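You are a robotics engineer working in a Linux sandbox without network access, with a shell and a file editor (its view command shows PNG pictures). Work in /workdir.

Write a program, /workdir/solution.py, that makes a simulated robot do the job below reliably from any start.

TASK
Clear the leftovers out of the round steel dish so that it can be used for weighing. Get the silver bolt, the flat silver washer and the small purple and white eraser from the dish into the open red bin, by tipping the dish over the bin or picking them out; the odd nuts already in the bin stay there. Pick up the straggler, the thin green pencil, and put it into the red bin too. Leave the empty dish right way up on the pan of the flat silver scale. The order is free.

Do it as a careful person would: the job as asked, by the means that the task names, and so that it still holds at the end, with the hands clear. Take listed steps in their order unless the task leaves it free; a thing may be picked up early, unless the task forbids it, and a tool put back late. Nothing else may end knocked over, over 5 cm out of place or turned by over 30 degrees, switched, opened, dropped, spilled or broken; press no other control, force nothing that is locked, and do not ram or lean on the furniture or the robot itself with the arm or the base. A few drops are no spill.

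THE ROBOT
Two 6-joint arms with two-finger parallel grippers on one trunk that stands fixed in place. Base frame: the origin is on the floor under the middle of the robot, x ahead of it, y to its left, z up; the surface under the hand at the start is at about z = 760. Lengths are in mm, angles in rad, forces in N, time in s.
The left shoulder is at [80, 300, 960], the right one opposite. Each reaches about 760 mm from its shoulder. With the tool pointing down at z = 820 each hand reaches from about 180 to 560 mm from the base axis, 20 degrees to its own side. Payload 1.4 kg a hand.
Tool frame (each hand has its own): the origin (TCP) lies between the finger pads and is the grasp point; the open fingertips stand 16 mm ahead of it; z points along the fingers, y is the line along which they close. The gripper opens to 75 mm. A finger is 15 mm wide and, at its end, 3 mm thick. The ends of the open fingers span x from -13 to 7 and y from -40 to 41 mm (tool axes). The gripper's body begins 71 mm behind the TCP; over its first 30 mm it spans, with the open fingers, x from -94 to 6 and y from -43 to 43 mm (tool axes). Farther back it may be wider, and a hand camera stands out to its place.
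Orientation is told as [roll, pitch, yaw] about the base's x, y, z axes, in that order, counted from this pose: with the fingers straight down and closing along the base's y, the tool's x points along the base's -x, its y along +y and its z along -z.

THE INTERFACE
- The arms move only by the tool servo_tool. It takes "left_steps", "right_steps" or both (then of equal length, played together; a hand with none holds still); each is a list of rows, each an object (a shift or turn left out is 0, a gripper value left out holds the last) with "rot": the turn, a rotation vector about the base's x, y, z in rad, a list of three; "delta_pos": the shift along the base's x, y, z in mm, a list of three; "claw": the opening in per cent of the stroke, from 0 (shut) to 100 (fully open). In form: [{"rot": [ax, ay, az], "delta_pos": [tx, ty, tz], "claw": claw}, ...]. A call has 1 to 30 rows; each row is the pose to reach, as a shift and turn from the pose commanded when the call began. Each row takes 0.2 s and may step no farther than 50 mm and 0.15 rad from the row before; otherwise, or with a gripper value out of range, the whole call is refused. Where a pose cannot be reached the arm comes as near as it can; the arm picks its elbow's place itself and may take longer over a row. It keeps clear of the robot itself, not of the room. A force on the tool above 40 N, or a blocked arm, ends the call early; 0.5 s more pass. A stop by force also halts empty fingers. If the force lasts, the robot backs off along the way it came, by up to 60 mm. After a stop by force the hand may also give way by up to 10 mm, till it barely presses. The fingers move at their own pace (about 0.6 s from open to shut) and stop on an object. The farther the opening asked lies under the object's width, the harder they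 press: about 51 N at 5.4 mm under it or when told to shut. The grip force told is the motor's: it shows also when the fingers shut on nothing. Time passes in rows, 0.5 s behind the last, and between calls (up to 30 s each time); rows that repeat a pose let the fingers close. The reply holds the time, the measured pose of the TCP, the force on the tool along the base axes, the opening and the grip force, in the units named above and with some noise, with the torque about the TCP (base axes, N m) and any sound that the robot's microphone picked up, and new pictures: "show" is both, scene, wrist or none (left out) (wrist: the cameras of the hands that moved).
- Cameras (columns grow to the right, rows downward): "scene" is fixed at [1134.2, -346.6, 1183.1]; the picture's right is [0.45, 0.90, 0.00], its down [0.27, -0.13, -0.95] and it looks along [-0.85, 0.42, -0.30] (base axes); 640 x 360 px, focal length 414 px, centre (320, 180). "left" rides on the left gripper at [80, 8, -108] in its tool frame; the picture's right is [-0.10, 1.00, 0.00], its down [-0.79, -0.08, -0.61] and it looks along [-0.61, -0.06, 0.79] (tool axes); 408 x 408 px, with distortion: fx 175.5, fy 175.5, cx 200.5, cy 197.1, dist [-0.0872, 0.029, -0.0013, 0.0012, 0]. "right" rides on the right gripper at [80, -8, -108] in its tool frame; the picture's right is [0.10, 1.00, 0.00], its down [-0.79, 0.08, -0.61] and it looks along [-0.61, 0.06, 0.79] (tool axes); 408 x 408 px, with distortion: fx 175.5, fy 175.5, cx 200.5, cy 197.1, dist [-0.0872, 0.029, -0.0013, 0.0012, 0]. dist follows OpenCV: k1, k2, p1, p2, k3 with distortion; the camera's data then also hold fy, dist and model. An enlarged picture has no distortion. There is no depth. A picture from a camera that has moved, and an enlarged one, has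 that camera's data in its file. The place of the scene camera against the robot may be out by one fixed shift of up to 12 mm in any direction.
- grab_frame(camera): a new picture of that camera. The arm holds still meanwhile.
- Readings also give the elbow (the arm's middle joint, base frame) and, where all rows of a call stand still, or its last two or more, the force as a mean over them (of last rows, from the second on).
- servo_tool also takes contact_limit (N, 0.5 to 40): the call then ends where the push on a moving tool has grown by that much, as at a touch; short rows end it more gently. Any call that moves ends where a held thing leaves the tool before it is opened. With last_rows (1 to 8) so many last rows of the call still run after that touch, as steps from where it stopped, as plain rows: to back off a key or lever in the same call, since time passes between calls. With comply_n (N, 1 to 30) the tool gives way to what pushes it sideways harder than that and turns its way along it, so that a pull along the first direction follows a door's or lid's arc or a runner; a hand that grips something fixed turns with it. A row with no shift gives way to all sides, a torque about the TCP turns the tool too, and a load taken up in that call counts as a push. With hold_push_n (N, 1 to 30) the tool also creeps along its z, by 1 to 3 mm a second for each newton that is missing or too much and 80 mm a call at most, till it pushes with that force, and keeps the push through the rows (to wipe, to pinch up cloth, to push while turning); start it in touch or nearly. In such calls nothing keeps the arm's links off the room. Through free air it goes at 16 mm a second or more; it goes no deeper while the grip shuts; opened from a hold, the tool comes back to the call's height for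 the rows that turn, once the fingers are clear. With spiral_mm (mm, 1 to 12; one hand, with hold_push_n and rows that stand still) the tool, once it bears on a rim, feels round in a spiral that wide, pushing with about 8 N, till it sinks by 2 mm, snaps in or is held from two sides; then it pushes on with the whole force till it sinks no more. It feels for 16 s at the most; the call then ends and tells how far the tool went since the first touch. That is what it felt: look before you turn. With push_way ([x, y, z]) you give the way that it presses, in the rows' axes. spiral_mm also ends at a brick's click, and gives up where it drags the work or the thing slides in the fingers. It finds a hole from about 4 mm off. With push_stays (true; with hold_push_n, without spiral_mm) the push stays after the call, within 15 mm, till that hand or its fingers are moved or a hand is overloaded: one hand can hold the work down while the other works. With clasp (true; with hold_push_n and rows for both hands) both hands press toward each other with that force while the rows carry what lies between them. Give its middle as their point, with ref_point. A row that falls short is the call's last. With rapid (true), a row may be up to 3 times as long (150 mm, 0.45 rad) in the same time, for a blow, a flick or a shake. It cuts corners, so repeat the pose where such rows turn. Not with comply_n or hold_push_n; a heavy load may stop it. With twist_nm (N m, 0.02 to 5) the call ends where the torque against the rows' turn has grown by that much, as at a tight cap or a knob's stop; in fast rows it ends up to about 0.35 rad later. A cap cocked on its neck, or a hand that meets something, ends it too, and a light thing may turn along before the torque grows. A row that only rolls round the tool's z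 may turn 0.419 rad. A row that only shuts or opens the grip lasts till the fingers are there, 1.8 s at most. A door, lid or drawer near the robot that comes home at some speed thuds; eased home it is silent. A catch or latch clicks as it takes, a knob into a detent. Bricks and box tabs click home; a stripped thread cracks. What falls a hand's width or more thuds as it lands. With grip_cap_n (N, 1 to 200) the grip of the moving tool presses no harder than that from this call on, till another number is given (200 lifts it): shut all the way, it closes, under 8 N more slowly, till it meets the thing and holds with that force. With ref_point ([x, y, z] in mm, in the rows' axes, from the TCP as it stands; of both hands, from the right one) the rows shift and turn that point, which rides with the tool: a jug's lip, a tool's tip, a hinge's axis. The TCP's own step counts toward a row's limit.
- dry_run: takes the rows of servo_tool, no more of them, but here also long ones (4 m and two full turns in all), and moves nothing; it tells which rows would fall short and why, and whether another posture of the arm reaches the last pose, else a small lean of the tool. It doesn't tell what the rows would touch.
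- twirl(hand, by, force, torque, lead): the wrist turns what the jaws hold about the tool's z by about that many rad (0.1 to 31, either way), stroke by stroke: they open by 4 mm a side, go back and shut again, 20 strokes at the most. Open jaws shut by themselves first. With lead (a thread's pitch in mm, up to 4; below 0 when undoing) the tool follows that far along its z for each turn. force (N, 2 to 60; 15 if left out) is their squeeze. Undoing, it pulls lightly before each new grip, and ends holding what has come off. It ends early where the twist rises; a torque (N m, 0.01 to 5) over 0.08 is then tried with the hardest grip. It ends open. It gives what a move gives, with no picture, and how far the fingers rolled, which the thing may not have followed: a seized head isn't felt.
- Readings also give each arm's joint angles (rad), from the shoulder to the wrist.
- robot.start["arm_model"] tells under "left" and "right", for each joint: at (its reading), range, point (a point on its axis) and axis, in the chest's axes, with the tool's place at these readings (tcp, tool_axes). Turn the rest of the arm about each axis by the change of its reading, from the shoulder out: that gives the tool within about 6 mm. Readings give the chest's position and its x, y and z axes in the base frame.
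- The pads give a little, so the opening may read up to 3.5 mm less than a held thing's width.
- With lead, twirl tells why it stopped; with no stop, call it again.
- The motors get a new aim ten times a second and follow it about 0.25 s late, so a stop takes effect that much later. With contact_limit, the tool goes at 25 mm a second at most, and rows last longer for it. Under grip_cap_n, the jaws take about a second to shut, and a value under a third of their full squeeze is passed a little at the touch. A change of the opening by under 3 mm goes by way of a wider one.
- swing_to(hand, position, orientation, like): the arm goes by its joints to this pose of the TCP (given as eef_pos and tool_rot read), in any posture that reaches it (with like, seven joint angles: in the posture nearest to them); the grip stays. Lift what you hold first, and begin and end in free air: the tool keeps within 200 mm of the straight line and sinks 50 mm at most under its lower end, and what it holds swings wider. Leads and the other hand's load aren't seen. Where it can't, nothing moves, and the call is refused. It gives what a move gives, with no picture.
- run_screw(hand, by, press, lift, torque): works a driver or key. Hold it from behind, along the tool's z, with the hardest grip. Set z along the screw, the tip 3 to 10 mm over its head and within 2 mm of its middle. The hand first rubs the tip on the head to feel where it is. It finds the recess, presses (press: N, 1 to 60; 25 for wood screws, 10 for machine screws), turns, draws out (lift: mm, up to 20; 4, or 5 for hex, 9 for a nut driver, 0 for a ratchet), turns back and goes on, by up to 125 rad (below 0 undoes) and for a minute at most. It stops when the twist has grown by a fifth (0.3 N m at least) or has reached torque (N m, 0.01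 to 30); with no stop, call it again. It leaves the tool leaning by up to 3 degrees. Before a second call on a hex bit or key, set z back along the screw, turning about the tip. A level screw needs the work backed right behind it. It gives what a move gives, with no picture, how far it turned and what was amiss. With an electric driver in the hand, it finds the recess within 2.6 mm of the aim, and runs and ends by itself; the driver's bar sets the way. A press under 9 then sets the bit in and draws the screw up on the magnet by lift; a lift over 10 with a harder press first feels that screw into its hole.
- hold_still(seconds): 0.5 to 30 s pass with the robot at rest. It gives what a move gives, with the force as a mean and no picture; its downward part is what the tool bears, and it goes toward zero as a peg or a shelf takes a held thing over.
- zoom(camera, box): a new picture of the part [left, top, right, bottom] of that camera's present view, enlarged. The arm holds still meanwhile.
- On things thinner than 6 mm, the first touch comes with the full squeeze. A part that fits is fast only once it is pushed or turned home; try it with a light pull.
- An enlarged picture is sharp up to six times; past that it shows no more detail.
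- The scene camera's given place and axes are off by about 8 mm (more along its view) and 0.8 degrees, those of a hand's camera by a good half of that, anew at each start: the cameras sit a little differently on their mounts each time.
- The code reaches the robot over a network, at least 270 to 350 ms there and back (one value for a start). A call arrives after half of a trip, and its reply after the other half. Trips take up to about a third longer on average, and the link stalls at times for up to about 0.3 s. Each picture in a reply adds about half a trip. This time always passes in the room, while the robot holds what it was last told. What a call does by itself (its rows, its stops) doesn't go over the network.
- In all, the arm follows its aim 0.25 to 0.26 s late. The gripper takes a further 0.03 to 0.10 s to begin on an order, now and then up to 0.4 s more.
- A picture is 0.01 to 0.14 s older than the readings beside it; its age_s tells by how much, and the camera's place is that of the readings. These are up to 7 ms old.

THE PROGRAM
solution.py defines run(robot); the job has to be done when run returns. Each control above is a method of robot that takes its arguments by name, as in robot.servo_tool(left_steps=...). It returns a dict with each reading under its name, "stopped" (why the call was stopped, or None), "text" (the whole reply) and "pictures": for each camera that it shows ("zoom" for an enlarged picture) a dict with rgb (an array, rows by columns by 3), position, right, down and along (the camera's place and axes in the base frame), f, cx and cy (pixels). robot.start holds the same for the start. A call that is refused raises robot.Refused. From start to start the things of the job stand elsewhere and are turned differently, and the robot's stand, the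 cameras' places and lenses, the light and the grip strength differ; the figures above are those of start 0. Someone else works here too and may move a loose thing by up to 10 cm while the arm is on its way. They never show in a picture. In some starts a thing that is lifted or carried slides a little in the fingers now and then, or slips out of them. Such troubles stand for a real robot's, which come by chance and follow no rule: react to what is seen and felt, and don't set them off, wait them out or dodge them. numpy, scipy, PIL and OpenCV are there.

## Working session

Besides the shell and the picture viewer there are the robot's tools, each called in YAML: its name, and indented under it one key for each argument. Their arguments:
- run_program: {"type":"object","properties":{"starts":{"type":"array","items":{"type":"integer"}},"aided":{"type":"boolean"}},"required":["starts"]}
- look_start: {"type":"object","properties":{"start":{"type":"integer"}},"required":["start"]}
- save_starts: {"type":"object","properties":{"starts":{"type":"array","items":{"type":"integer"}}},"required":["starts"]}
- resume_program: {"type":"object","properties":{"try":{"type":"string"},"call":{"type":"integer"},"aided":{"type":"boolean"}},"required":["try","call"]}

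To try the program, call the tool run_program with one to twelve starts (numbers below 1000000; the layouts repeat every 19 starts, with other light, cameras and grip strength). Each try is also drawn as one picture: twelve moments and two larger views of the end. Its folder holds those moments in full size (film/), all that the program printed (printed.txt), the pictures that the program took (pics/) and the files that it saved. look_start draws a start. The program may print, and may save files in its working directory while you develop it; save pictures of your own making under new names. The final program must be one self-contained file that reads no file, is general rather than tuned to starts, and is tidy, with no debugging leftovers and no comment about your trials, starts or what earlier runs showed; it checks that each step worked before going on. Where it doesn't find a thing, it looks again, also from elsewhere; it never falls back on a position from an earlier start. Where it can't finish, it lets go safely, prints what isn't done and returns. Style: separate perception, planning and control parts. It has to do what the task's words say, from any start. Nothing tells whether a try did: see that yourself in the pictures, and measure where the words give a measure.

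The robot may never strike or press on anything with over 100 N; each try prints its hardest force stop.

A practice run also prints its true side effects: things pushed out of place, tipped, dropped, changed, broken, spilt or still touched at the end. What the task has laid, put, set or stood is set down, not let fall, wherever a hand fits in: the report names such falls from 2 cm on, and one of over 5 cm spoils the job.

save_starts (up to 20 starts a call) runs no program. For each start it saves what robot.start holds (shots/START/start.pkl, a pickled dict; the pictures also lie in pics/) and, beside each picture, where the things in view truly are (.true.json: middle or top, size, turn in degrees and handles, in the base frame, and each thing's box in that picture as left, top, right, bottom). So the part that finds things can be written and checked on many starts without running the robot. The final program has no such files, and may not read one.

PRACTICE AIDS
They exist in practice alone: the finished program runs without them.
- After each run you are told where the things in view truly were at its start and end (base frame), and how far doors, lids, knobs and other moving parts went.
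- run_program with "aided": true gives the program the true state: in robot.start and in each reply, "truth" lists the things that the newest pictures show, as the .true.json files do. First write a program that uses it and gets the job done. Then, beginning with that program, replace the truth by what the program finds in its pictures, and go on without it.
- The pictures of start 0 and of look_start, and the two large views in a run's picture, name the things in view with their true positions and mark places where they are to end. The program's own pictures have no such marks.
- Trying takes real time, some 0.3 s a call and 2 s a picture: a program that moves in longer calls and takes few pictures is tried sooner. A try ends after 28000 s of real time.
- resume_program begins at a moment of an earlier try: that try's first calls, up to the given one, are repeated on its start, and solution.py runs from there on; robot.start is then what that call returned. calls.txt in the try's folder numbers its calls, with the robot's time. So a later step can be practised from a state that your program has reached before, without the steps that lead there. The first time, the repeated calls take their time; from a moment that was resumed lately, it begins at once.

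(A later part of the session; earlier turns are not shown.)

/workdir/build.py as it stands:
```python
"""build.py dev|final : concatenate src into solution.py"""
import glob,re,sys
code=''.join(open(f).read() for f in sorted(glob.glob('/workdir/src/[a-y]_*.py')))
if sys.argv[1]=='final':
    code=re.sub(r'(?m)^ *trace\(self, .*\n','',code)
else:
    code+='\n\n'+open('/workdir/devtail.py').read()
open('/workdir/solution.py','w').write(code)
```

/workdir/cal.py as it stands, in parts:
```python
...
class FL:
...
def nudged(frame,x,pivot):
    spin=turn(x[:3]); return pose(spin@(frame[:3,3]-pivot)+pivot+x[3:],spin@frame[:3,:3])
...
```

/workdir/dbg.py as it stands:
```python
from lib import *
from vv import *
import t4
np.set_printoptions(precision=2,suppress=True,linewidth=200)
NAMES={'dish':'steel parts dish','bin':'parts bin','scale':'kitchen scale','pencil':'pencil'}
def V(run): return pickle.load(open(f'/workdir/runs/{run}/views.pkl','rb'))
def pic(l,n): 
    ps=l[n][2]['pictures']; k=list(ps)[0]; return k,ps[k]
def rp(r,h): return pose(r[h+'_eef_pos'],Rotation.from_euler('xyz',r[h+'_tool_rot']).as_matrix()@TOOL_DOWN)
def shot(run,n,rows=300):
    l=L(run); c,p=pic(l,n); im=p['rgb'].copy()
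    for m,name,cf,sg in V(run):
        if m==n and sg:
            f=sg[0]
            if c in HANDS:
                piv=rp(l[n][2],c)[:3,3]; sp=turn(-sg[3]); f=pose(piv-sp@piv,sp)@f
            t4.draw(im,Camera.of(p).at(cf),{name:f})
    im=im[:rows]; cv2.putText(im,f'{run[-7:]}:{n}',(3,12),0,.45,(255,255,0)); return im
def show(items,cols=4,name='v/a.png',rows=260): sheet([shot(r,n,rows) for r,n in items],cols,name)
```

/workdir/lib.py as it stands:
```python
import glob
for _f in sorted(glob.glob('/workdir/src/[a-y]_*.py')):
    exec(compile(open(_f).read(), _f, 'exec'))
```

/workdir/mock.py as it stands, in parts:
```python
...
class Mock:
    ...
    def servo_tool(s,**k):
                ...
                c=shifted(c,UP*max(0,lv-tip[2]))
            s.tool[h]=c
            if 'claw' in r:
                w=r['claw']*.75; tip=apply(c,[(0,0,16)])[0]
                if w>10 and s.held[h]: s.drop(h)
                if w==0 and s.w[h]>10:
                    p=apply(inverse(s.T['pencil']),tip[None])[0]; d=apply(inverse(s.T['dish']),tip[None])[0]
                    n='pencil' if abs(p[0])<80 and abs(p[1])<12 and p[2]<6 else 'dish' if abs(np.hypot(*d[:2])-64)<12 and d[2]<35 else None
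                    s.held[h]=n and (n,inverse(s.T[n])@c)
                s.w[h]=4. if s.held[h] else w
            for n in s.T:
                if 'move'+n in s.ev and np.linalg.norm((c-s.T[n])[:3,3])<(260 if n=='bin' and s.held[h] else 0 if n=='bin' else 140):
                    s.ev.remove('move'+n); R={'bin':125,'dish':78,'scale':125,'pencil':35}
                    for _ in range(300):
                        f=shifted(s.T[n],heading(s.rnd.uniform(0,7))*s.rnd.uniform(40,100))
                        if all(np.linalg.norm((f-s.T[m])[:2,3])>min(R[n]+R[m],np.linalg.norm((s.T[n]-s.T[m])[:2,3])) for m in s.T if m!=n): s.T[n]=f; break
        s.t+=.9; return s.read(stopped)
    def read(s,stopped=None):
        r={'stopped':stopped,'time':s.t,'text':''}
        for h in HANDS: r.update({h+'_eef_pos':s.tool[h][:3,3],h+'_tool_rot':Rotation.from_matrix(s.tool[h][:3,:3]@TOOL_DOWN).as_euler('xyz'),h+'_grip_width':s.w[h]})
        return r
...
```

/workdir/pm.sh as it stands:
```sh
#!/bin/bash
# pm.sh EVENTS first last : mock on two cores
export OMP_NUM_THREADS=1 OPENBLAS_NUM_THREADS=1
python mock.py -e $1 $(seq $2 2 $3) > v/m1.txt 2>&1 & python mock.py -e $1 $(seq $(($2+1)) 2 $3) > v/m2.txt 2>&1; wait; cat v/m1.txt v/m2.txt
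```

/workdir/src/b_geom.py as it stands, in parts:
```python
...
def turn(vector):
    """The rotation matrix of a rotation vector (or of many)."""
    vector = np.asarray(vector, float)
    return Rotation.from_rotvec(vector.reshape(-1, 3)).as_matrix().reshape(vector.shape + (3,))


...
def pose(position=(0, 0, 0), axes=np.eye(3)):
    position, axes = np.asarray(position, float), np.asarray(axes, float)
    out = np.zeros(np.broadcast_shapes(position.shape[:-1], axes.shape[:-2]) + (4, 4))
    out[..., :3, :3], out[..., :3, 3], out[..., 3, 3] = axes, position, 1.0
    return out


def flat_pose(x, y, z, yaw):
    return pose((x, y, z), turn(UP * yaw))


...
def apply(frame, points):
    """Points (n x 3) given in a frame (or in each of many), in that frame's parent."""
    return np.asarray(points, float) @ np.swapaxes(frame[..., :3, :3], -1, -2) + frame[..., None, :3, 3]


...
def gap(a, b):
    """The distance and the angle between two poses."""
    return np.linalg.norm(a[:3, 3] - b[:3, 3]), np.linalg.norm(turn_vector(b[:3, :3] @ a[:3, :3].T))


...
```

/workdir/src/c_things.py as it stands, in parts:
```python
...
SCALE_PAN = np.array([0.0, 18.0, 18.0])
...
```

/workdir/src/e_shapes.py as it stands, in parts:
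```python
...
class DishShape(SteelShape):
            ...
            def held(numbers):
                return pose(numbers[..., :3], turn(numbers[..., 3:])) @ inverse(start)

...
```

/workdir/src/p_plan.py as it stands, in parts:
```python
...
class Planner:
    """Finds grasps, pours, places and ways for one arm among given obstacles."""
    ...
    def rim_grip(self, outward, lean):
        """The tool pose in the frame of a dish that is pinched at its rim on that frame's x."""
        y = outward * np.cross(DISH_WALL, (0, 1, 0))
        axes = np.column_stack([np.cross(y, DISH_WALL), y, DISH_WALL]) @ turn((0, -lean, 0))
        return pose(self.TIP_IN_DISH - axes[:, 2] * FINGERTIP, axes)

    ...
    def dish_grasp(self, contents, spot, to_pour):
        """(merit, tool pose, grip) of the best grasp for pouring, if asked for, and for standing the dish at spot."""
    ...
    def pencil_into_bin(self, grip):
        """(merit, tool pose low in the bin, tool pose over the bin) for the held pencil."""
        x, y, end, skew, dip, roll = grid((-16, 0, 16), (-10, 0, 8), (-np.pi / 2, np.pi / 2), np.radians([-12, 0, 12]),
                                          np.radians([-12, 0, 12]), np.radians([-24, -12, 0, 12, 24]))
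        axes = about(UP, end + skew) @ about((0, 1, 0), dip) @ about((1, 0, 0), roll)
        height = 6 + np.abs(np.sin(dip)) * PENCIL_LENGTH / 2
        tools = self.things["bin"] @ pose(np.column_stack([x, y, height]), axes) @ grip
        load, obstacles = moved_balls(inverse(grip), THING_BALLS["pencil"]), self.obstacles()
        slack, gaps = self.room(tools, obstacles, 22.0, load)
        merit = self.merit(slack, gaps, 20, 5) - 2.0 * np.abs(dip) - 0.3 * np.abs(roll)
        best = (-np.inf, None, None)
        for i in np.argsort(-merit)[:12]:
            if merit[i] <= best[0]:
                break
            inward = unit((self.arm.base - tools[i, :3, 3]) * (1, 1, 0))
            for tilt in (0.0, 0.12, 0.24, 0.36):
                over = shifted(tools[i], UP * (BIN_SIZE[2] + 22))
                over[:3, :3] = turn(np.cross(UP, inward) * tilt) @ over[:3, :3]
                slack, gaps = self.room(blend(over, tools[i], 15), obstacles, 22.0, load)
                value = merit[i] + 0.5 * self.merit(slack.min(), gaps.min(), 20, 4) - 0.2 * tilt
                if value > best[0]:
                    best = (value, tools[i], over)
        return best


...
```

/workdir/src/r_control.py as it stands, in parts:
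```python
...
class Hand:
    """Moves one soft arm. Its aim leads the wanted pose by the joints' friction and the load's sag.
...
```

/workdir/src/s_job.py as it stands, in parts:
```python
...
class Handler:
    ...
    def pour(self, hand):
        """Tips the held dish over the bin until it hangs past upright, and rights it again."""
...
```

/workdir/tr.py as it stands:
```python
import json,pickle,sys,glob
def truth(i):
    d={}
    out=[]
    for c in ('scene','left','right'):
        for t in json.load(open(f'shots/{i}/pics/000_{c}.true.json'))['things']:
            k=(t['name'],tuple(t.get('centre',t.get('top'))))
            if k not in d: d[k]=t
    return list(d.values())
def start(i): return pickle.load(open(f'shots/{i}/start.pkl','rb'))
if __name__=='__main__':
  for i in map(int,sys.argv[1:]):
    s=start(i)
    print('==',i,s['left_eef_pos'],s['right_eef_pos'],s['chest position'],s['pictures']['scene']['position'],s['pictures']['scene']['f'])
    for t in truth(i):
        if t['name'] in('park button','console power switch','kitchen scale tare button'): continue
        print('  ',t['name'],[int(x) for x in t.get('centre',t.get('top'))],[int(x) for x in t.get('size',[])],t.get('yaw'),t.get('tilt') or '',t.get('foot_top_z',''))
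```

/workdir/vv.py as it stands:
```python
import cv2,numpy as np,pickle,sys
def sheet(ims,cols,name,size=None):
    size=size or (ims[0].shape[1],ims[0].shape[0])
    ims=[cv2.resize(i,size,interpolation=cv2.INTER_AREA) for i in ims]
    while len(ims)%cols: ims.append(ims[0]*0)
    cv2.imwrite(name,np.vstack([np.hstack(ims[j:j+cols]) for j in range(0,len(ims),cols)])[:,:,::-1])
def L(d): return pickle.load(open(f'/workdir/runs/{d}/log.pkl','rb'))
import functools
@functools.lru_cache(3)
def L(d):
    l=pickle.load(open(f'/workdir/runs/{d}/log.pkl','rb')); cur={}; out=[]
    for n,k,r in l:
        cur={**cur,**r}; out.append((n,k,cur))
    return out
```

```bash
cd /workdir && cat > t26.py <<'E'
from cal import *
from tr import *
import time
rnd=np.random.default_rng(1); t0=time.time(); n=0
for i in range(int(sys.argv[1]),19,2):
    s=start(i); arm=Hand(FL(s),'left').arm; T={t['name']:t for t in truth(i)}
    th={n:flat_pose(*T[tn]['centre'][:2],760,np.radians(T[tn]['yaw'])) for n,tn in NAMES.items()}
    P=Planner(arm,th); m,tool,g=P.dish_grasp((),apply(th['scale'],SCALE_PAN[None])[0],True); del th['dish']
    G=[P.rim_grip(o,np.radians(l)) for o in(-1,1) for l in(20,35,48)]; k=np.argmin([gap(g,x)[1] for x in G])
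    pert=[]
    for _ in range(6):
        P2=Planner(arm,{**th,'bin':nudged(th['bin'][:,:].copy(),np.zeros(6),np.zeros(3)) @flat_pose(*rnd.normal(size=2)*12,0,rnd.normal()*.04)})
        pert.append(P2.pour(g@pose(rnd.normal(size=3)*3,turn(rnd.normal(size=3)*(.04,.1,.04))))[0]); n+=1
    print(i,k,np.array([P.pour(x)[0] for x in G]).round(1),np.array(pert).round(1))
E
export OMP_NUM_THREADS=1; python t26.py 0 > v/m1.txt & python t26.py 1; wait; cat v/m1.txt
```

```text
1 2 [-1.8 -1.4 -0.9 -1.9 -1.4 -1.2] [-1.  -1.  -0.8 -1.1 -0.9 -1. ]
3 5 [-1.9 -1.5 -1.  -1.9 -1.4 -1. ] [-0.9 -1.1 -0.9 -1.  -0.9 -0.9]
5 5 [-1.8 -1.4 -1.1 -1.8 -1.4 -1. ] [-0.9 -1.3 -0.9 -0.9 -0.9 -1. ]
7 2 [-inf -1.4 -1.  -inf -1.9 -0.9] [-1.  -1.1 -1.  -1.3 -1.1 -1.2]
9 5 [-1.6 -1.3 -1.  -1.7 -1.4 -0.9] [-0.9 -0.9 -0.9 -0.9 -0.9 -1. ]
11 5 [-1.9 -1.5 -1.1 -1.8 -1.4 -0.9] [-0.9 -0.9 -1.  -1.  -0.9 -0.9]
13 4 [-1.8 -1.5 -1.1 -1.6 -1.2 -0.9] [-1.2 -1.  -1.4 -1.4 -1.  -1.4]
15 4 [-1.8 -1.5 -1.1 -1.6 -1.2 -1. ] [-1.2 -1.2 -1.5 -1.  -1.2 -1.4]
17 2 [-1.5 -1.3 -0.9 -1.8 -1.4 -1. ] [-0.9 -1.  -1.2 -1.  -1.  -1.3]
0 5 [-1.8 -1.4 -1.1 -1.8 -1.4 -0.9] [-1.  -0.9 -0.9 -0.9 -0.9 -1. ]
2 2 [-1.8 -1.4 -1.  -1.8 -1.4 -1. ] [-1.  -1.1 -0.9 -1.  -1.  -0.9]
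4 5 [-1.7 -1.4 -0.9 -1.7 -1.3 -0.9] [-0.9 -1.3 -1.  -0.9 -0.9 -1. ]
6 5 [-2.  -1.5 -1.1 -1.9 -1.5 -0.9] [-0.9 -1.  -0.9 -1.2 -1.  -0.9]
8 5 [-1.9 -1.5 -1.  -1.9 -1.5 -1. ] [-1.  -0.9 -0.9 -0.9 -0.9 -1. ]
10 2 [-inf -1.5 -1.  -inf -1.7 -1.1] [-1.  -1.  -1.  -1.  -0.9 -0.9]
12 1 [-1.6 -1.3 -1.  -1.8 -1.5 -1.1] [-1.3 -1.  -1.3 -1.2 -1.1 -1.2]
14 5 [-1.9 -1.4 -1.1 -1.7 -1.2 -0.9] [-0.9 -0.9 -1.2 -0.9 -1.  -1.1]
16 2 [-1.9 -1.4 -0.9 -1.7 -1.3 -0.9] [-0.9 -1.  -1.4 -1.  -1.  -1.5]
18 2 [-1.8 -1.4 -0.9 -1.9 -1.5 -1.1] [-1.  -0.9 -0.9 -1.  -0.8 -1.2]
```

```bash
cd /workdir && python - <<'E'
s=open('mock.py').read()
s=s.replace("                    s.held[h]=n and","                    if n=='dish': s.T[n]=s.T[n]@flat_pose(0,0,0,np.arctan2(d[1],d[0]))\n                    s.held[h]=n and")
open('mock.py','w').write(s)
s=open('src/p_plan.py').read()
s=s.replace("np.radians([-12, 0, 12]), np.radians([-24, -12, 0, 12, 24]))","np.radians([-12, -6, 0, 6, 12]), np.radians([-24, -12, 0, 12, 24]))")
s=s.replace("- 2.0 * np.abs(dip) -","- 3.0 * np.abs(dip) -")
open('src/p_plan.py','w').write(s)
E
./pm.sh none 0 18 | tr '\n' ';'; python build.py dev
```

```text
0 ok 154s/5 ;2 ok 195s/6 ;4 ok 160s/6 ;6 ok 161s/5 ;8 ok 229s/6 ;10 ok 150s/5 ;12 ok 204s/11 ;14 ok 166s/7 [('fall pencil 17', 1)];16 ok 157s/6 [('fall pencil 17', 1)];18 ok 158s/6 ;1 ok 152s/5 ;3 ok 165s/5 ;5 ok 160s/5 ;7 ok 159s/5 ;9 ok 155s/6 [('fall pencil 17', 1)];11 ok 160s/5 ;13 ok 160s/7 ;15 ok 151s/6 ;17 ok 262s/10 [('fall pencil 17', 1)];
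```

run_program:
  starts: [2,8,9,12]
  aided: true

```text
start 2: the program ran to its end; ended at 193 s after 86 calls; force stops 0; side effects: none; picture: runs/010_start2/film.png
truly, at the start (base frame, mm): bolt middle [594.0, 60.0, 783.0], turned -90.0 degrees; parts bin middle [448.0, 322.0, 822.0], turned -25.0 degrees; eraser middle [526.0, 60.0, 780.0], turned -90.0 degrees; washer middle [562.0, 60.0, 775.0], turned -90.0 degrees; pencil middle [509.0, -41.0, 764.0], turned 2.0 degrees; steel parts dish middle [559.0, 60.0, 781.0], turned -90.0 degrees; kitchen scale pan top [557.0, -240.0, 778.0], turned -90.0 degrees; kitchen scale tare button middle [453.0, -295.0, 779.0], slid to -0.0 (shut 0.0, open 2.0); nut middle [422.0, 269.0, 768.0], turned 118.0 degrees; nut middle [439.0, 305.0, 768.0], turned 95.0 degrees; nut middle [453.0, 260.0, 768.0], turned 113.0 degrees; nut middle [473.0, 294.0, 768.0], turned 113.0 degrees; kitchen scale middle [539.0, -240.0, 769.0], turned -90.0 degrees; marker pen middle [704.0, 200.0, 769.0], turned -82.0 degrees; marker pen middle [754.0, 190.0, 769.0], turned -94.0 degrees
truly, at the end (base frame, mm): bolt middle [490.0, 326.0, 774.0], turned -13.0 degrees; parts bin middle [445.0, 323.0, 822.0], turned -24.0 degrees; eraser middle [499.0, 397.0, 770.0], turned 166.0 degrees; washer middle [420.0, 406.0, 765.0], turned 87.0 degrees; pencil middle [459.0, 303.0, 768.0], turned 55.0 degrees; steel parts dish middle [561.0, -238.0, 799.0], turned -178.0 degrees; kitchen scale pan top [557.0, -240.0, 778.0], turned -90.0 degrees; nut middle [424.0, 358.0, 768.0], turned 79.0 degrees; nut middle [407.0, 318.0, 768.0], turned 82.0 degrees; nut middle [394.0, 287.0, 768.0], turned 112.0 degrees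; nut middle [437.0, 306.0, 768.0], turned 95.0 degrees; nut middle [421.0, 270.0, 768.0], turned 118.0 degrees; kitchen scale tare button middle [453.0, -295.0, 779.0], slid to -0.0 (shut 0.0, open 2.0); nut middle [474.0, 293.0, 768.0], turned 112.0 degrees; nut middle [452.0, 260.0, 768.0], turned 114.0 degrees
truly, parts that move: kitchen scale tare button slides from 0 (shut) to 2 (open) mm: -0 at the start, -0 to -0 on the way, -0 at the end; servo button slides from 0 (shut) to 4 (open) mm: -0 at the start, -0 to -0 on the way, -0 at the end; upright button slides from 0 (shut) to 4 (open) mm: -0 at the start, -0 to -0 on the way, -0 at the end

start 8: the program ran to its end; ended at 460 s after 203 calls; force stops 0; side effects: none; picture: runs/010_start8/film.png
truly, at the start (base frame, mm): bolt middle [571.0, 60.0, 783.0], turned -90.0 degrees; parts bin middle [501.0, 291.0, 822.0], turned -147.0 degrees; eraser middle [503.0, 60.0, 780.0], turned -90.0 degrees; washer middle [539.0, 60.0, 775.0], turned -90.0 degrees; pencil middle [628.0, -86.0, 764.0], turned -8.0 degrees; steel parts dish middle [536.0, 60.0, 781.0], turned -90.0 degrees; kitchen scale pan top [534.0, -240.0, 778.0], turned -90.0 degrees; kitchen scale tare button middle [430.0, -295.0, 779.0], slid to -0.0 (shut 0.0, open 2.0); nut middle [470.0, 341.0, 768.0], turned -4.0 degrees; nut middle [492.0, 308.0, 768.0], turned -26.0 degrees; nut middle [499.0, 354.0, 768.0], turned -10.0 degrees; nut middle [518.0, 327.0, 768.0], turned -40.0 degrees; kitchen scale middle [516.0, -240.0, 769.0], turned -90.0 degrees; nut middle [541.0, 290.0, 768.0], turned -44.0 degrees; marker pen middle [681.0, 200.0, 769.0], turned -82.0 degrees; marker pen middle [731.0, 190.0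, 769.0], turned -94.0 degrees
truly, at the end (base frame, mm): bolt middle [543.0, 193.0, 769.0], turned -140.0 degrees; parts bin middle [501.0, 290.0, 822.0], turned -147.0 degrees; eraser middle [556.0, 273.0, 770.0], turned 59.0 degrees; pencil middle [511.0, 272.0, 778.0], turned -56.0 degrees; steel parts dish middle [536.0, -258.0, 799.0], turned -180.0 degrees; kitchen scale pan top [534.0, -240.0, 778.0], turned -90.0 degrees; nut middle [446.0, 319.0, 768.0], turned -9.0 degrees; kitchen scale tare button middle [430.0, -295.0, 779.0], slid to -0.0 (shut 0.0, open 2.0); nut middle [471.0, 340.0, 768.0], turned -4.0 degrees; nut middle [500.0, 354.0, 768.0], turned -10.0 degrees; nut middle [465.0, 284.0, 768.0], turned -9.0 degrees; nut middle [492.0, 307.0, 768.0], turned -26.0 degrees; nut middle [519.0, 326.0, 768.0], turned -40.0 degrees; nut middle [542.0, 290.0, 768.0], turned -44.0 degrees; kitchen scale middle [516.0, -240.0, 769.0], turned -90.0 degrees
truly, parts that move: kitchen scale tare button slides from 0 (shut) to 2 (open) mm: -0 at the start, -0 to -0 on the way, -0 at the end; console power switch turns from 0 (shut) to 90 (open) degrees: 0 at the start, 0 to 0 on the way, 0 at the end; run button slides from 0 (shut) to 4 (open) mm: -0 at the start, -0 to -0 on the way, -0 at the end; servo button slides from 0 (shut) to 4 (open) mm: -0 at the start, -0 to -0 on the way, -0 at the end; upright button slides from 0 (shut) to 4 (open) mm: -0 at the start, -0 to -0 on the way, -0 at the end; park button slides from 0 (shut) to 4 (open) mm: -0 at the start, -0 to -0 on the way, -0 at the end; joint selector turns from -68 (shut) to 68 (open) degrees: -67.5 at the start, -67.5 to -67.5 on the way, -67.5 at the end; rig speed dial turns from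 -50 (shut) to 50 (open) degrees: -50 at the start, -50 to -50 on the way, -50 at the end
setback: the dish was not found

start 9: the program ran to its end; ended at 79 s after 34 calls; force stops 0; side effects: pen pot pencil5 is still touched; picture: runs/010_start9/film.png
truly, at the start (base frame, mm): bolt middle [555.0, 182.0, 783.0], turned -90.0 degrees; parts bin middle [450.0, 391.0, 822.0], turned 89.0 degrees; eraser middle [487.0, 182.0, 780.0], turned -90.0 degrees; washer middle [523.0, 182.0, 775.0], turned -90.0 degrees; pencil middle [488.0, 35.0, 764.0], turned 156.0 degrees; steel parts dish middle [520.0, 182.0, 781.0], turned -90.0 degrees; kitchen scale pan top [518.0, -118.0, 778.0], turned -90.0 degrees; nut middle [427.0, 358.0, 768.0], turned -168.0 degrees; nut middle [470.0, 356.0, 768.0], turned -164.0 degrees; nut middle [469.0, 389.0, 768.0], turned -151.0 degrees; kitchen scale tare button middle [414.0, -173.0, 779.0], slid to -0.0 (shut 0.0, open 2.0); nut middle [503.0, 357.0, 768.0], turned -134.0 degrees; nut middle [466.0, 425.0, 768.0], turned -133.0 degrees; nut middle [505.0, 421.0, 768.0], turned -133.0 degrees; kitchen scale middle [500.0, -118.0, 769.0], turned -90.0 degrees; marker pen middle [665.0, 322.0, 769.0], turned -82.0 degrees
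truly, at the end (base frame, mm): bolt middle [555.0, 182.0, 783.0], turned -90.0 degrees; parts bin middle [450.0, 391.0, 822.0], turned 89.0 degrees; eraser middle [487.0, 182.0, 780.0], turned -90.0 degrees; washer middle [523.0, 182.0, 775.0], turned -90.0 degrees; pencil middle [572.0, 41.0, 910.0], turned 153.0 degrees; steel parts dish middle [520.0, 182.0, 781.0], turned -90.0 degrees; kitchen scale pan top [518.0, -118.0, 778.0], turned -90.0 degrees; kitchen scale middle [500.0, -118.0, 769.0], turned -90.0 degrees; wooden cube middle [805.0, 92.0, 780.0], turned -101.0 degrees; kitchen scale tare button middle [414.0, -173.0, 779.0], slid to -0.0 (shut 0.0, open 2.0); wooden cube middle [785.0, 177.0, 780.0], turned -76.0 degrees; marker pen middle [665.0, 322.0, 769.0], turned -82.0 degrees; marker pen middle [715.0, 312.0, 769.0], turned -94.0 degrees; board eraser middle [765.0, 297.0, 776.0], turned -78.0 degrees; whiteboard middle [998.0, 168.0, 1009.0], turned -74.0 degrees
truly, parts that move: kitchen scale tare button slides from 0 (shut) to 2 (open) mm: -0 at the start, -0 to -0 on the way, -0 at the end; run button slides from 0 (shut) to 4 (open) mm: -0 at the start, -0 to -0 on the way, -0 at the end
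setback: the pencil has moved
setback: the hand does not fit into the bin
setback: the left hand cannot set the pencil down there
setback: the left hand cannot set the pencil down there
setback: the left hand cannot set the pencil down there
setback: the left hand cannot set the pencil down there
setback: the left hand cannot set the pencil down there
setback: the left hand cannot set the pencil down there
setback: the left hand cannot set the pencil down there
setback: the left hand cannot set the pencil down there
setback: the left hand cannot set the pencil down there
setback: the left hand cannot set the pencil down there
setback: the left hand cannot set the pencil down there
setback: the left hand cannot set the pencil down there
setback: the left hand cannot set the pencil down there
setback: the left hand cannot set the pencil down there
KeyError: 'pencil'

start 12: the program ran to its end; ended at 241 s after 107 calls; force stops 0; side effects: none; picture: runs/010_start12/film.png
truly, at the start (base frame, mm): bolt middle [555.0, 111.0, 783.0], turned -90.0 degrees; parts bin middle [445.0, 364.0, 822.0], turned 30.0 degrees; eraser middle [487.0, 111.0, 780.0], turned -90.0 degrees; washer middle [523.0, 111.0, 775.0], turned -90.0 degrees; pencil middle [589.0, -2.0, 764.0], turned 168.0 degrees; steel parts dish middle [520.0, 111.0, 781.0], turned -90.0 degrees; kitchen scale pan top [518.0, -189.0, 778.0], turned -90.0 degrees; kitchen scale tare button middle [414.0, -244.0, 779.0], slid to -0.0 (shut 0.0, open 2.0); kitchen scale middle [500.0, -189.0, 769.0], turned -90.0 degrees; marker pen middle [665.0, 251.0, 769.0], turned -82.0 degrees; marker pen middle [715.0, 241.0, 769.0], turned -94.0 degrees; square peg middle [815.0, -214.0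, 797.0], turned -85.0 degrees; park button middle [708.0, -604.0, 814.0], slid to -0.0 (shut 0.0, open 4.0); joint selector middle [775.0, -528.0, 821.0], turned to -67.5 degrees (shut -68.0, open 68.0)
truly, at the end (base frame, mm): bolt middle [356.0, 420.0, 789.0], turned 156.0 degrees; parts bin middle [445.0, 364.0, 822.0], turned 30.0 degrees; eraser middle [456.0, 408.0, 770.0], turned -105.0 degrees; washer middle [383.0, 431.0, 765.0], turned 54.0 degrees; pencil middle [477.0, 379.0, 778.0], turned -71.0 degrees; steel parts dish middle [522.0, -186.0, 799.0], turned -177.0 degrees; kitchen scale pan top [518.0, -189.0, 778.0], turned -90.0 degrees; nut middle [405.0, 366.0, 768.0], turned 132.0 degrees; nut middle [426.0, 329.0, 768.0], turned 137.0 degrees; nut middle [453.0, 347.0, 768.0], turned 150.0 degrees; nut middle [482.0, 368.0, 768.0], turned 168.0 degrees; nut middle [443.0, 301.0, 768.0], turned 167.0 degrees; nut middle [473.0, 313.0, 768.0], turned 172.0 degrees; kitchen scale tare button middle [414.0, -244.0, 779.0], slid to -0.0 (shut 0.0, open 2.0); nut middle [499.0, 333.0, 768.0], turned 168.0 degrees
truly, parts that move: kitchen scale tare button slides from 0 (shut) to 2 (open) mm: -0 at the start, -0 to -0 on the way, -0 at the end; park button slides from 0 (shut) to 4 (open) mm: -0 at the start, -0 to -0 on the way, -0 at the end; joint selector turns from -68 (shut) to 68 (open) degrees: -67.5 at the start, -67.5 to -67.5 on the way, -67.5 at the end; servo button slides from 0 (shut) to 4 (open) mm: -0 at the start, -0 to -0 on the way, -0 at the end; upright button slides from 0 (shut) to 4 (open) mm: -0 at the start, -0 to -0 on the way, -0 at the end
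```

```bash
cd /workdir && cut -c1-150 runs/010_start9/out.txt | head -32; echo; cut -c1-130 runs/010_start8/out.txt | sed -n '5,75p'
```

```text
  5  10.4 spot bin [449. 385. 750.] yaw 89 w0.90 s1.00 tilt [0.1 0.8] | err [-1. -6. -9.] 0
  5  10.4 spot dish [526. 175. 754.] yaw 0 w0.95 s1.00 tilt [0.3 0.6] | err [ 6. -7. -6.] 0
  5  10.4 spot scale [ 509. -126.  747.] yaw -89 w1.06 s1.00 tilt [0.3 0.5] | err [  9.  -8. -13.] 1
  5  10.4 spot pencil [520.  14. 760.] yaw 157 w1.00 s1.00 tilt [-0. -0.] | err [ 32. -21.   0.] 1
  7  22.5 spot bin [444. 388. 764.] yaw 88 w0.76 s0.97 tilt [-2.3  2.1] | err [-6. -3.  4.] -1
  9  27.2 spot pencil [491.  27. 760.] yaw 155 w0.98 s1.00 tilt [-0. -0.] | err [ 3. -8.  0.] -1
  9  27.2 pencil plan -0.73
 11  34.2 spot pencil [492.  27. 760.] yaw 155 w0.96 s1.00 tilt [-0. -0.] | err [ 4. -8.  0.] -1
   !!! MOVED pencil[488, 35, 764] y156.0 t0 pencil[550, 40, 764] y153.0 t0
   !!! MOVED pencil[550, 40, 764] y153.0 t0 pencil[566, 41, 764] y154.0 t0
 13  36.8 spot pencil [568.  34. 760.] yaw 154 w0.57 s0.50 tilt [-0. -0.] | err [ 2. -7.  0.] -0
 13  36.8 SETBACK the pencil has moved
 17  45.5 spot bin [450. 396. 769.] yaw 88 w0.74 s1.00 tilt [-0.3  3.3] | err [0. 5. 9.] -1
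 19  49.8 spot pencil [574.  27. 760.] yaw 153 w0.93 s1.00 tilt [-0. -0.] | err [  8. -14.   0.] -1
 19  49.8 pencil plan -1.46
 21  57.0 spot pencil [572.  35. 760.] yaw 153 w0.67 s0.50 tilt [-0. -0.] | err [ 6. -6.  0.] -1
 23  59.5 spot pencil [579.  29. 760.] yaw 153 w0.89 s1.00 tilt [-0. -0.] | err [ 13. -12.   0.] -1
 25  61.4 spot pencil [579.  28. 760.] yaw 153 w0.87 s1.00 tilt [-0. -0.] | err [ 13. -13.   0.] -1
 28  67.6 down pencil [-0.17 -1.04  5.16] pencil[566, 41, 764] y154.0 t0
 30  71.2 shut pencil 6.0
 31  71.2 spot pencil [564.  37. 768.] yaw 153 w0.54 s0.50 tilt [-0. -0.] | err [-3. -6.  8.] -0
 32  74.3 hold pencil 6.0
 32  74.3 into bin -inf
 32  74.3 SETBACK the hand does not fit into the bin
 34  78.6 place -inf
 34  78.6 SETBACK the left hand cannot set the pencil down there
 34  78.6 place -inf
 34  78.6 SETBACK the left hand cannot set the pencil down there
 34  78.6 place -inf
 34  78.6 SETBACK the left hand cannot set the pencil down there
 34  78.6 place -inf
 34  78.6 SETBACK the left hand cannot set the pencil down there

  7  23.0 spot bin [502. 301. 765.] yaw -149 w0.64 s0.97 tilt [-0.8  5.1] | err [ 1. 10.  6.] -2
  9  27.5 spot pencil [ 656. -115.  760.] yaw -11 w0.82 s1.00 tilt [-0. -0.] | err [ 28. -29.   0.] -3
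  9  27.5 pencil plan -inf
 11  30.5 spot scale [ 520. -257.  765.] yaw -92 w0.74 s0.86 tilt [5.9 0.1] | err [  4. -17.   5.] -2
 13  38.1 spot bin [502. 301. 766.] yaw -149 w0.62 s0.98 tilt [-1.   5.2] | err [ 1. 10.  7.] -2
 15  41.6 spot dish [545.  56. 775.] yaw 0 w0.95 s1.00 tilt [1.4 2. ] | err [ 9. -4. 15.] 0
 15  41.6 contents 1895
 15  41.6 dish plan -2.91
 18  51.8 spot dish [531.  39. 780.] yaw 0 w0.84 s1.00 tilt [1.1 3.7] | err [ -5. -21.  20.] 0
 18  51.8 spot dish [531.  40. 783.] yaw 0 w0.79 s1.00 tilt [5.1 2.6] | err [ -5. -20.  23.] 0
 20  54.6 spot dish [531.  39. 783.] yaw 0 w0.87 s1.00 tilt [4.8 2.2] | err [ -5. -21.  23.] 0
 20  54.6 spot dish [533.  39. 780.] yaw 0 w0.86 s1.00 tilt [4.7 3. ] | err [ -3. -21.  20.] 0
 23  58.9 spot dish [531.  43. 777.] yaw 0 w0.90 s0.98 tilt [1.8 4.8] | err [ -5. -17.  17.] 0
 23  58.9 spot dish [531.  43. 778.] yaw 0 w0.89 s0.99 tilt [1.8 4.2] | err [ -5. -17.  18.] 0
 26  65.7 down dish [ 3.14 -4.   -2.11] s dish[536, 60, 781] y-90.0 t0
 28  69.2 shut dish 4.9
 29  71.7 hold dish 4.9
 30  71.7 held 1.02 r66 h23 [ 3.  1. -1.] lean 49 s dish[528, 61, 839] y-90.0 t3
 30  71.7 pour -0.99
 31  78.3 hold dish 4.9
 32  78.3 held 0.89 r69 h26 [1. 1. 1.] lean 50 s dish[456, 378, 942] y-127.0 t26
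 33  78.3 spot bin [505. 285. 771.] yaw -146 w0.25 s0.63 tilt [-3.3  6.1] | err [ 4. -6. 12.] 1
 33  78.3 confirm bin 0.63
    35 85.1 heard: thud
    36 87.6 heard: thud, thud
 38  91.7 poured
 40  97.7 hold dish 4.9
 41  97.7 held 0.87 r75 h28 [-0.  0.  1.] lean 51 s dish[458, 379, 940] y-127.0 t25
 41  97.7 place -0.38
 43 106.3 hold dish 4.9
 44 106.3 held 1.02 r74 h28 [ 1.  0. -1.] lean 51 s dish[537, -219, 827] y-161.0 t7
 45 106.3 spot scale [ 501. -273.  779.] yaw -96 w0.48 s0.71 tilt [1.4 1.3] | err [-15. -33.  19.] -6
 45 106.3 confirm scale False
 45 106.3 place -0.39
 48 113.7 met 18.53
 53 121.9 spot scale [ 517. -289.  772.] yaw -90 w0.69 s1.00 tilt [-1.4  1.4] | err [  1. -49.  12.] -0
 55 128.7 spot scale [ 500. -267.  765.] yaw -91 w0.75 s0.99 tilt [6.7 1.8] | err [-16. -27.   5.] -1
 55 128.7 spot dish [ 553. -283.  774.] yaw 0 w0.72 s1.00 tilt [-0.7 -2.8] | err [ 12. -60.  -4.] 0
 55 128.7 off pan [ 34.88 -15.39  -8.9 ]
 57 133.8 spot dish [ 544. -264.  768.] yaw 0 w0.57 s1.00 tilt [ 1.3 -1.1] | err [  3. -41. -10.] 0
 59 137.2 spot dish [ 529. -297.  772.] yaw 0 w0.59 s1.00 tilt [-1.9  4.9] | err [-12. -74.  -6.] 0
 65 158.0 spot dish [ 540. -259.  784.] yaw 0 w0.61 s1.00 tilt [-3.9  6.7] | err [ -1. -36.   6.] 0
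 68 167.3 spot dish [ 583. -397.  776.] yaw 0 w0.61 s1.00 tilt [ 3.4 -3.6] | err [  42. -174.   -2.] 0
 70 171.6 spot dish [226.  40. 755.] yaw 0 w0.62 s0.79 tilt [1.9 3.9] | err [-315.  263.  -23.] 0
 72 175.7 spot dish [298. 217. 746.] yaw 0 w0.79 s0.71 tilt [-1.8  1.2] | err [-243.  440.  -32.] 0
 74 179.7 spot dish [222. 132. 768.] yaw 0 w0.46 s0.84 tilt [-1.4  2. ] | err [-319.  355.  -10.] 0
 76 184.2 spot dish [329. 213. 753.] yaw 0 w0.34 s1.00 tilt [-0.6 -3.8] | err [-212.  436.  -25.] 0
 78 189.3 spot dish [237. 374. 747.] yaw 0 w0.50 s0.70 tilt [-1.9  1.8] | err [-304.  597.  -31.] 0
 80 193.4 spot dish [ 69. 455. 738.] yaw 0 w0.52 s1.00 tilt [-5.8  0.2] | err [-472.  678.  -40.] 0
 83 201.9 spot dish [ 545. -224.  763.] yaw 0 w0.59 s0.61 tilt [-1.7 -1.2] | err [  4.  -1. -15.] 0
 85 205.8 spot dish [ 555. -241.  750.] yaw 0 w0.73 s0.88 tilt [ 2.5 -0.6] | err [ 14. -18. -28.] 0
 89 219.8 spot dish [ 544. -252.  781.] yaw 0 w0.62 s1.00 tilt [-1.6  4.4] | err [  3. -29.   3.] 0
 91 222.8 spot dish [ 541. -256.  774.] yaw 0 w0.67 s1.00 tilt [-2.2  4.5] | err [ -0. -33.  -4.] 0
 95 237.0 spot dish [ 225. -371.  748.] yaw 0 w0.64 s0.89 tilt [3.6 1.7] | err [-316. -148.  -30.] 0
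 97 241.3 spot dish [  52. -478.  757.] yaw 0 w0.57 s0.70 tilt [-1.3  3.5] | err [-489. -255.  -21.] 0
 97 241.3 SETBACK the dish was not found
 99 247.6 spot scale [ 517. -253.  755.] yaw -93 w1.10 s1.00 tilt [0.8 3.2] | err [  1. -13.  -5.] -3
101 251.5 spot dish [ 554. -234.  784.] yaw 0 w0.95 s1.00 tilt [-0.2 -0.9] | err [ 13. -11.   6.] 0
101 251.5 contents 0
101 251.5 dish plan -0.75
103 258.1 spot dish [ 545. -213.  777.] yaw 0 w0.84 s0.98 tilt [1.7 2.6] | err [ 4. 10. -1.] 0
103 258.1 spot dish [ 546. -213.  778.] yaw 0 w0.81 s0.98 tilt [1.9 2. ] | err [ 5. 10.  0.] 0
105 261.0 spot dish [ 536. -212.  776.] yaw 0 w0.85 s1.00 tilt [1.3 4.7] | err [-5. 11. -2.] 0
105 261.0 spot dish [ 544. -210.  777.] yaw 0 w0.82 s1.00 tilt [2.2 1.8] | err [ 3. 13. -1.] 0
107 264.0 spot dish [ 537. -219.  781.] yaw 0 w0.85 s0.93 tilt [-1.7  3.3] | err [-4.  4.  3.] 0
107 264.0 spot dish [ 538. -219.  779.] yaw 0 w0.80 s0.93 tilt [-1.1  3.5] | err [-3.  4.  1.] 0
110 267.9 spot dish [ 537. -216.  784.] yaw 0 w0.86 s0.87 tilt [-1.2  2.7] | err [-4.  7.  6.] 0
110 267.9 spot dish [ 538. -218.  781.] yaw 0 w0.86 s0.90 tilt [-1.   3.6] | err [-3.  5.  3.] 0
116 278.4 down dish [ 0.29  0.84 -6.55] s dish[541, -223, 799] y-163.0 t0
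118 282.1 shut dish 2.7
119 284.5 hold dish 2.7
```

```bash
cd /workdir && tail -1 runs/010_start8/out.txt; sed -n '76,200p' runs/010_start8/out.txt | grep -v "spot \(dish\|bin\)" | cut -c1-120; for i in 2 12; do grep "held\|confirm\|off pan\|in bin\|contents\|down\|spot scale\|met\|real" runs/010_start$i/out.txt | cut -c1-120; done; python - <<'E'
import os; os.chdir('/workdir')
from dbg import *
r='010_start8'; show([(r,n) for n in(11,45,53,55,57,59,72,85)],4)
E
```

```text
real 761 cpu 52 ['bolt[543, 193, 769] y-140.0 t172', 'ts bin[501, 290, 822] y-147.0 t0', 'eraser[556, 273, 770] y59.0 t0', 'washer[438, 284, 765] y-137.0 t180', 'pencil[511, 272, 778] y-56.0 t19', 's dish[536, -258, 799] y-180.0 t0', ' scale[516, -240, 769] y-90.0 t0']
120 284.5 held 0.97 r65 h17 [-0. -4. -3.] lean 16 s dish[543, -224, 864] y-161.0 t1
120 284.5 place -0.86
121 287.8 hold dish 2.7
122 287.8 held 0.96 r65 h18 [ 0. -0.  1.] lean 15 s dish[537, -256, 837] y180.0 t3
123 287.8 spot scale [ 521. -232.  757.] yaw -92 w0.43 s0.36 tilt [-0.3  0.7] | err [ 5.  8. -3.] -2
123 287.8 confirm scale False
123 287.8 place -0.79
125 294.1 met 6.05
130 304.0 spot scale [ 517. -244.  767.] yaw -93 w0.92 s1.00 tilt [-0.8  4.1] | err [ 1. -4.  7.] -3
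130 304.0 off pan [  3.35 -13.62   8.55]
132 308.3 contents 96
137 323.5 spot pencil [ 658. -113.  760.] yaw -11 w0.70 s1.00 tilt [-0. -0.] | err [ 30. -27.   0.] -3
137 323.5 pencil plan -inf
142 339.8 spot pencil [643. -71. 760.] yaw -9 w0.92 s1.00 tilt [-0. -0.] | err [15. 15.  0.] -1
142 339.8 pencil relay right -0.24
144 345.6 spot pencil [665. -75. 760.] yaw -11 w0.72 s1.00 tilt [-0. -0.] | err [37. 11.  0.] -3
146 347.6 spot pencil [661. -78. 760.] yaw -11 w0.72 s1.00 tilt [-0. -0.] | err [33.  8.  0.] -3
148 350.0 spot pencil [673. -82. 760.] yaw -11 w0.53 s1.00 tilt [-0. -0.] | err [45.  4.  0.] -3
150 351.9 spot pencil [669. -80. 760.] yaw -11 w0.53 s1.00 tilt [-0. -0.] | err [41.  6.  0.] -3
153 357.6 down pencil [-0.58  1.34 15.14] pencil[628, -86, 764] y-8.0 t0
   !!! MOVED pencil[628, -86, 764] y-8.0 t0 pencil[629, -83, 764] y-7.0 t14
155 361.2 shut pencil 5.3
156 361.2 spot pencil [622. -70. 779.] yaw -13 w0.71 s0.50 tilt [-0. -0.] | err [-7. 13. 19.] -6
157 363.8 hold pencil 5.3
157 363.8 place -0.0
158 366.1 hold pencil 5.4
158 366.1 place -0.0
   !!! MOVED pencil[559, 44, 782] y25.0 t16 pencil[561, 46, 764] y25.0 t17
162 372.4 met 4.2
   !!! MOVED pencil[561, 46, 764] y25.0 t17 pencil[563, 47, 768] y25.0 t17
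   !!! MOVED pencil[563, 47, 768] y25.0 t17 pencil[563, 47, 764] y25.0 t18
170 394.7 spot pencil [573.   9. 760.] yaw 22 w0.93 s1.00 tilt [-0. -0.] | err [ 10. -38.   0.] -3
172 401.2 spot pencil [590.  31. 760.] yaw 24 w0.82 s1.00 tilt [-0. -0.] | err [ 27. -16.   0.] -1
174 403.1 spot pencil [590.  33. 760.] yaw 24 w0.80 s1.00 tilt [-0. -0.] | err [ 27. -14.   0.] -1
176 405.5 spot pencil [602.  43. 760.] yaw 24 w0.60 s1.00 tilt [-0. -0.] | err [39. -4.  0.] -1
178 407.5 spot pencil [599.  42. 760.] yaw 24 w0.60 s1.00 tilt [-0. -0.] | err [36. -5.  0.] -1
182 414.5 down pencil [ 0.8  -0.62 14.64] pencil[563, 47, 764] y25.0 t18
   !!! MOVED pencil[563, 47, 764] y25.0 t18 pencil[566, 42, 764] y24.0 t21
184 418.0 shut pencil 5.6
185 418.0 spot pencil [549.  16. 780.] yaw 23 w0.57 s0.50 tilt [-0. -0.] | err [-17. -26.  20.] -1
186 420.6 hold pencil 5.6
186 420.6 into bin -1.8
190 429.3 into bin -1.8
193 435.4 confirm bin 0.75
196 442.7 met 0.36
202 455.8 in bin 151 170
real 761 cpu 52 ['bolt[543, 193, 769] y-140.0 t172', 'ts bin[501, 290, 822] y-147.0 t0', 'eraser[556, 273, 770] y59.0 t0
  5  10.7 spot scale [ 530. -244.  760.] yaw -90 w1.11 s1.00 tilt [-0.2  0.2] | err [-9. -4. -0.] 0
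 21  46.5 down pencil [-0.46  0.31  5.34] pencil[509, -41, 764] y2.0 t0
 29  62.6 confirm bin 0.8
 32  70.0 met -3.87
 38  83.0 spot scale [ 549. -244.  760.] yaw -89 w1.15 s1.00 tilt [-0.9  1.3] | err [10. -4. -0.] 1
 42  94.7 contents 2176
 52 116.0 down dish [ 4.77 -5.82 -6.61] s dish[559, 60, 781] y-90.0 t0
 56 122.1 held 0.92 r66 h19 [-1.  2. -1.] lean 50 s dish[547, 63, 841] y-91.0 t5
 59 129.1 held 0.95 r65 h17 [-1. -0. -3.] lean 50 s dish[431, 234, 951] y-42.0 t33
 60 129.1 confirm bin 0.83
 68 149.1 held 1.02 r68 h22 [-0.  3. -2.] lean 52 s dish[436, 242, 953] y-42.0 t32
 70 156.4 held 0.91 r69 h24 [-5. -4.  2.] lean 48 s dish[564, -230, 850] y178.0 t6
 71 156.4 spot scale [ 542. -245.  770.] yaw -88 w0.87 s0.74 tilt [ 1.1 -0.2] | err [ 3. -5. 10.] 2
 71 156.4 confirm scale False
 76 166.7 met 5.58
 81 174.4 spot scale [ 544. -243.  759.] yaw -88 w0.98 s1.00 tilt [1.5 2.5] | err [ 5. -3. -1.] 2
 81 174.4 off pan [11.   -5.5  -7.02]
 83 182.1 contents 26
 85 189.0 in bin 50 117
real 316 cpu 25 ['bolt[490, 326, 774] y-13.0 t81', 'ts bin[445, 323, 822] y-24.0 t0', 'eraser[499, 397, 770] y166.0 t180
  5  10.0 spot scale [ 506. -193.  757.] yaw -89 w1.14 s1.00 tilt [-0.  -0.1] | err [ 6. -4. -3.] 1
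 13  35.3 spot scale [ 500. -200.  765.] yaw -90 w1.10 s1.00 tilt [0.  0.7] | err [  0. -11.   5.] -0
 17  46.8 contents 2483
 24  64.8 down dish [ 6.53 -5.82 -0.47] s dish[520, 111, 781] y-90.0 t0
 28  70.8 held 0.87 r64 h19 [-2.  0. -1.] lean 48 s dish[512, 116, 842] y-91.0 t4
 30  77.2 held 0.87 r62 h18 [0. 0. 0.] lean 49 s dish[478, 284, 947] y-6.0 t33
 31  77.2 confirm bin 0.78
 39  97.1 held 1.05 r65 h20 [-2. -2. -3.] lean 47 s dish[478, 288, 944] y-6.0 t30
 42 106.7 held 0.87 r70 h28 [ 1. -5.  2.] lean 42 s dish[522, -194, 843] y-180.0 t5
 43 106.7 spot scale [ 498. -197.  766.] yaw -91 w1.00 s0.64 tilt [0.9 0.4] | err [-2. -8.  6.] -1
 43 106.7 confirm scale False
 47 115.6 met -3.45
 52 123.5 spot scale [ 500. -194.  767.] yaw -91 w0.83 s1.00 tilt [ 1.4 -0.9] | err [ 0. -5.  7.] -1
 52 123.5 off pan [-0.64  6.83  1.64]
 54 129.5 contents 0
 70 163.7 down pencil [ 1.39 -1.47  7.04] pencil[589, -2, 764] y168.0 t0
 77 177.1 met 5.91
 89 204.5 down pencil [ 1.39 -0.85  2.16] pencil[535, 116, 764] y179.0 t18
 97 218.6 confirm bin 0.88
100 226.0 met 9.47
106 236.2 in bin 137 86
real 397 cpu 32 ['bolt[356, 420, 789] y156.0 t70', 'ts bin[445, 364, 822] y30.0 t0', 'eraser[456, 408, 770] y-105.0 t0',
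```

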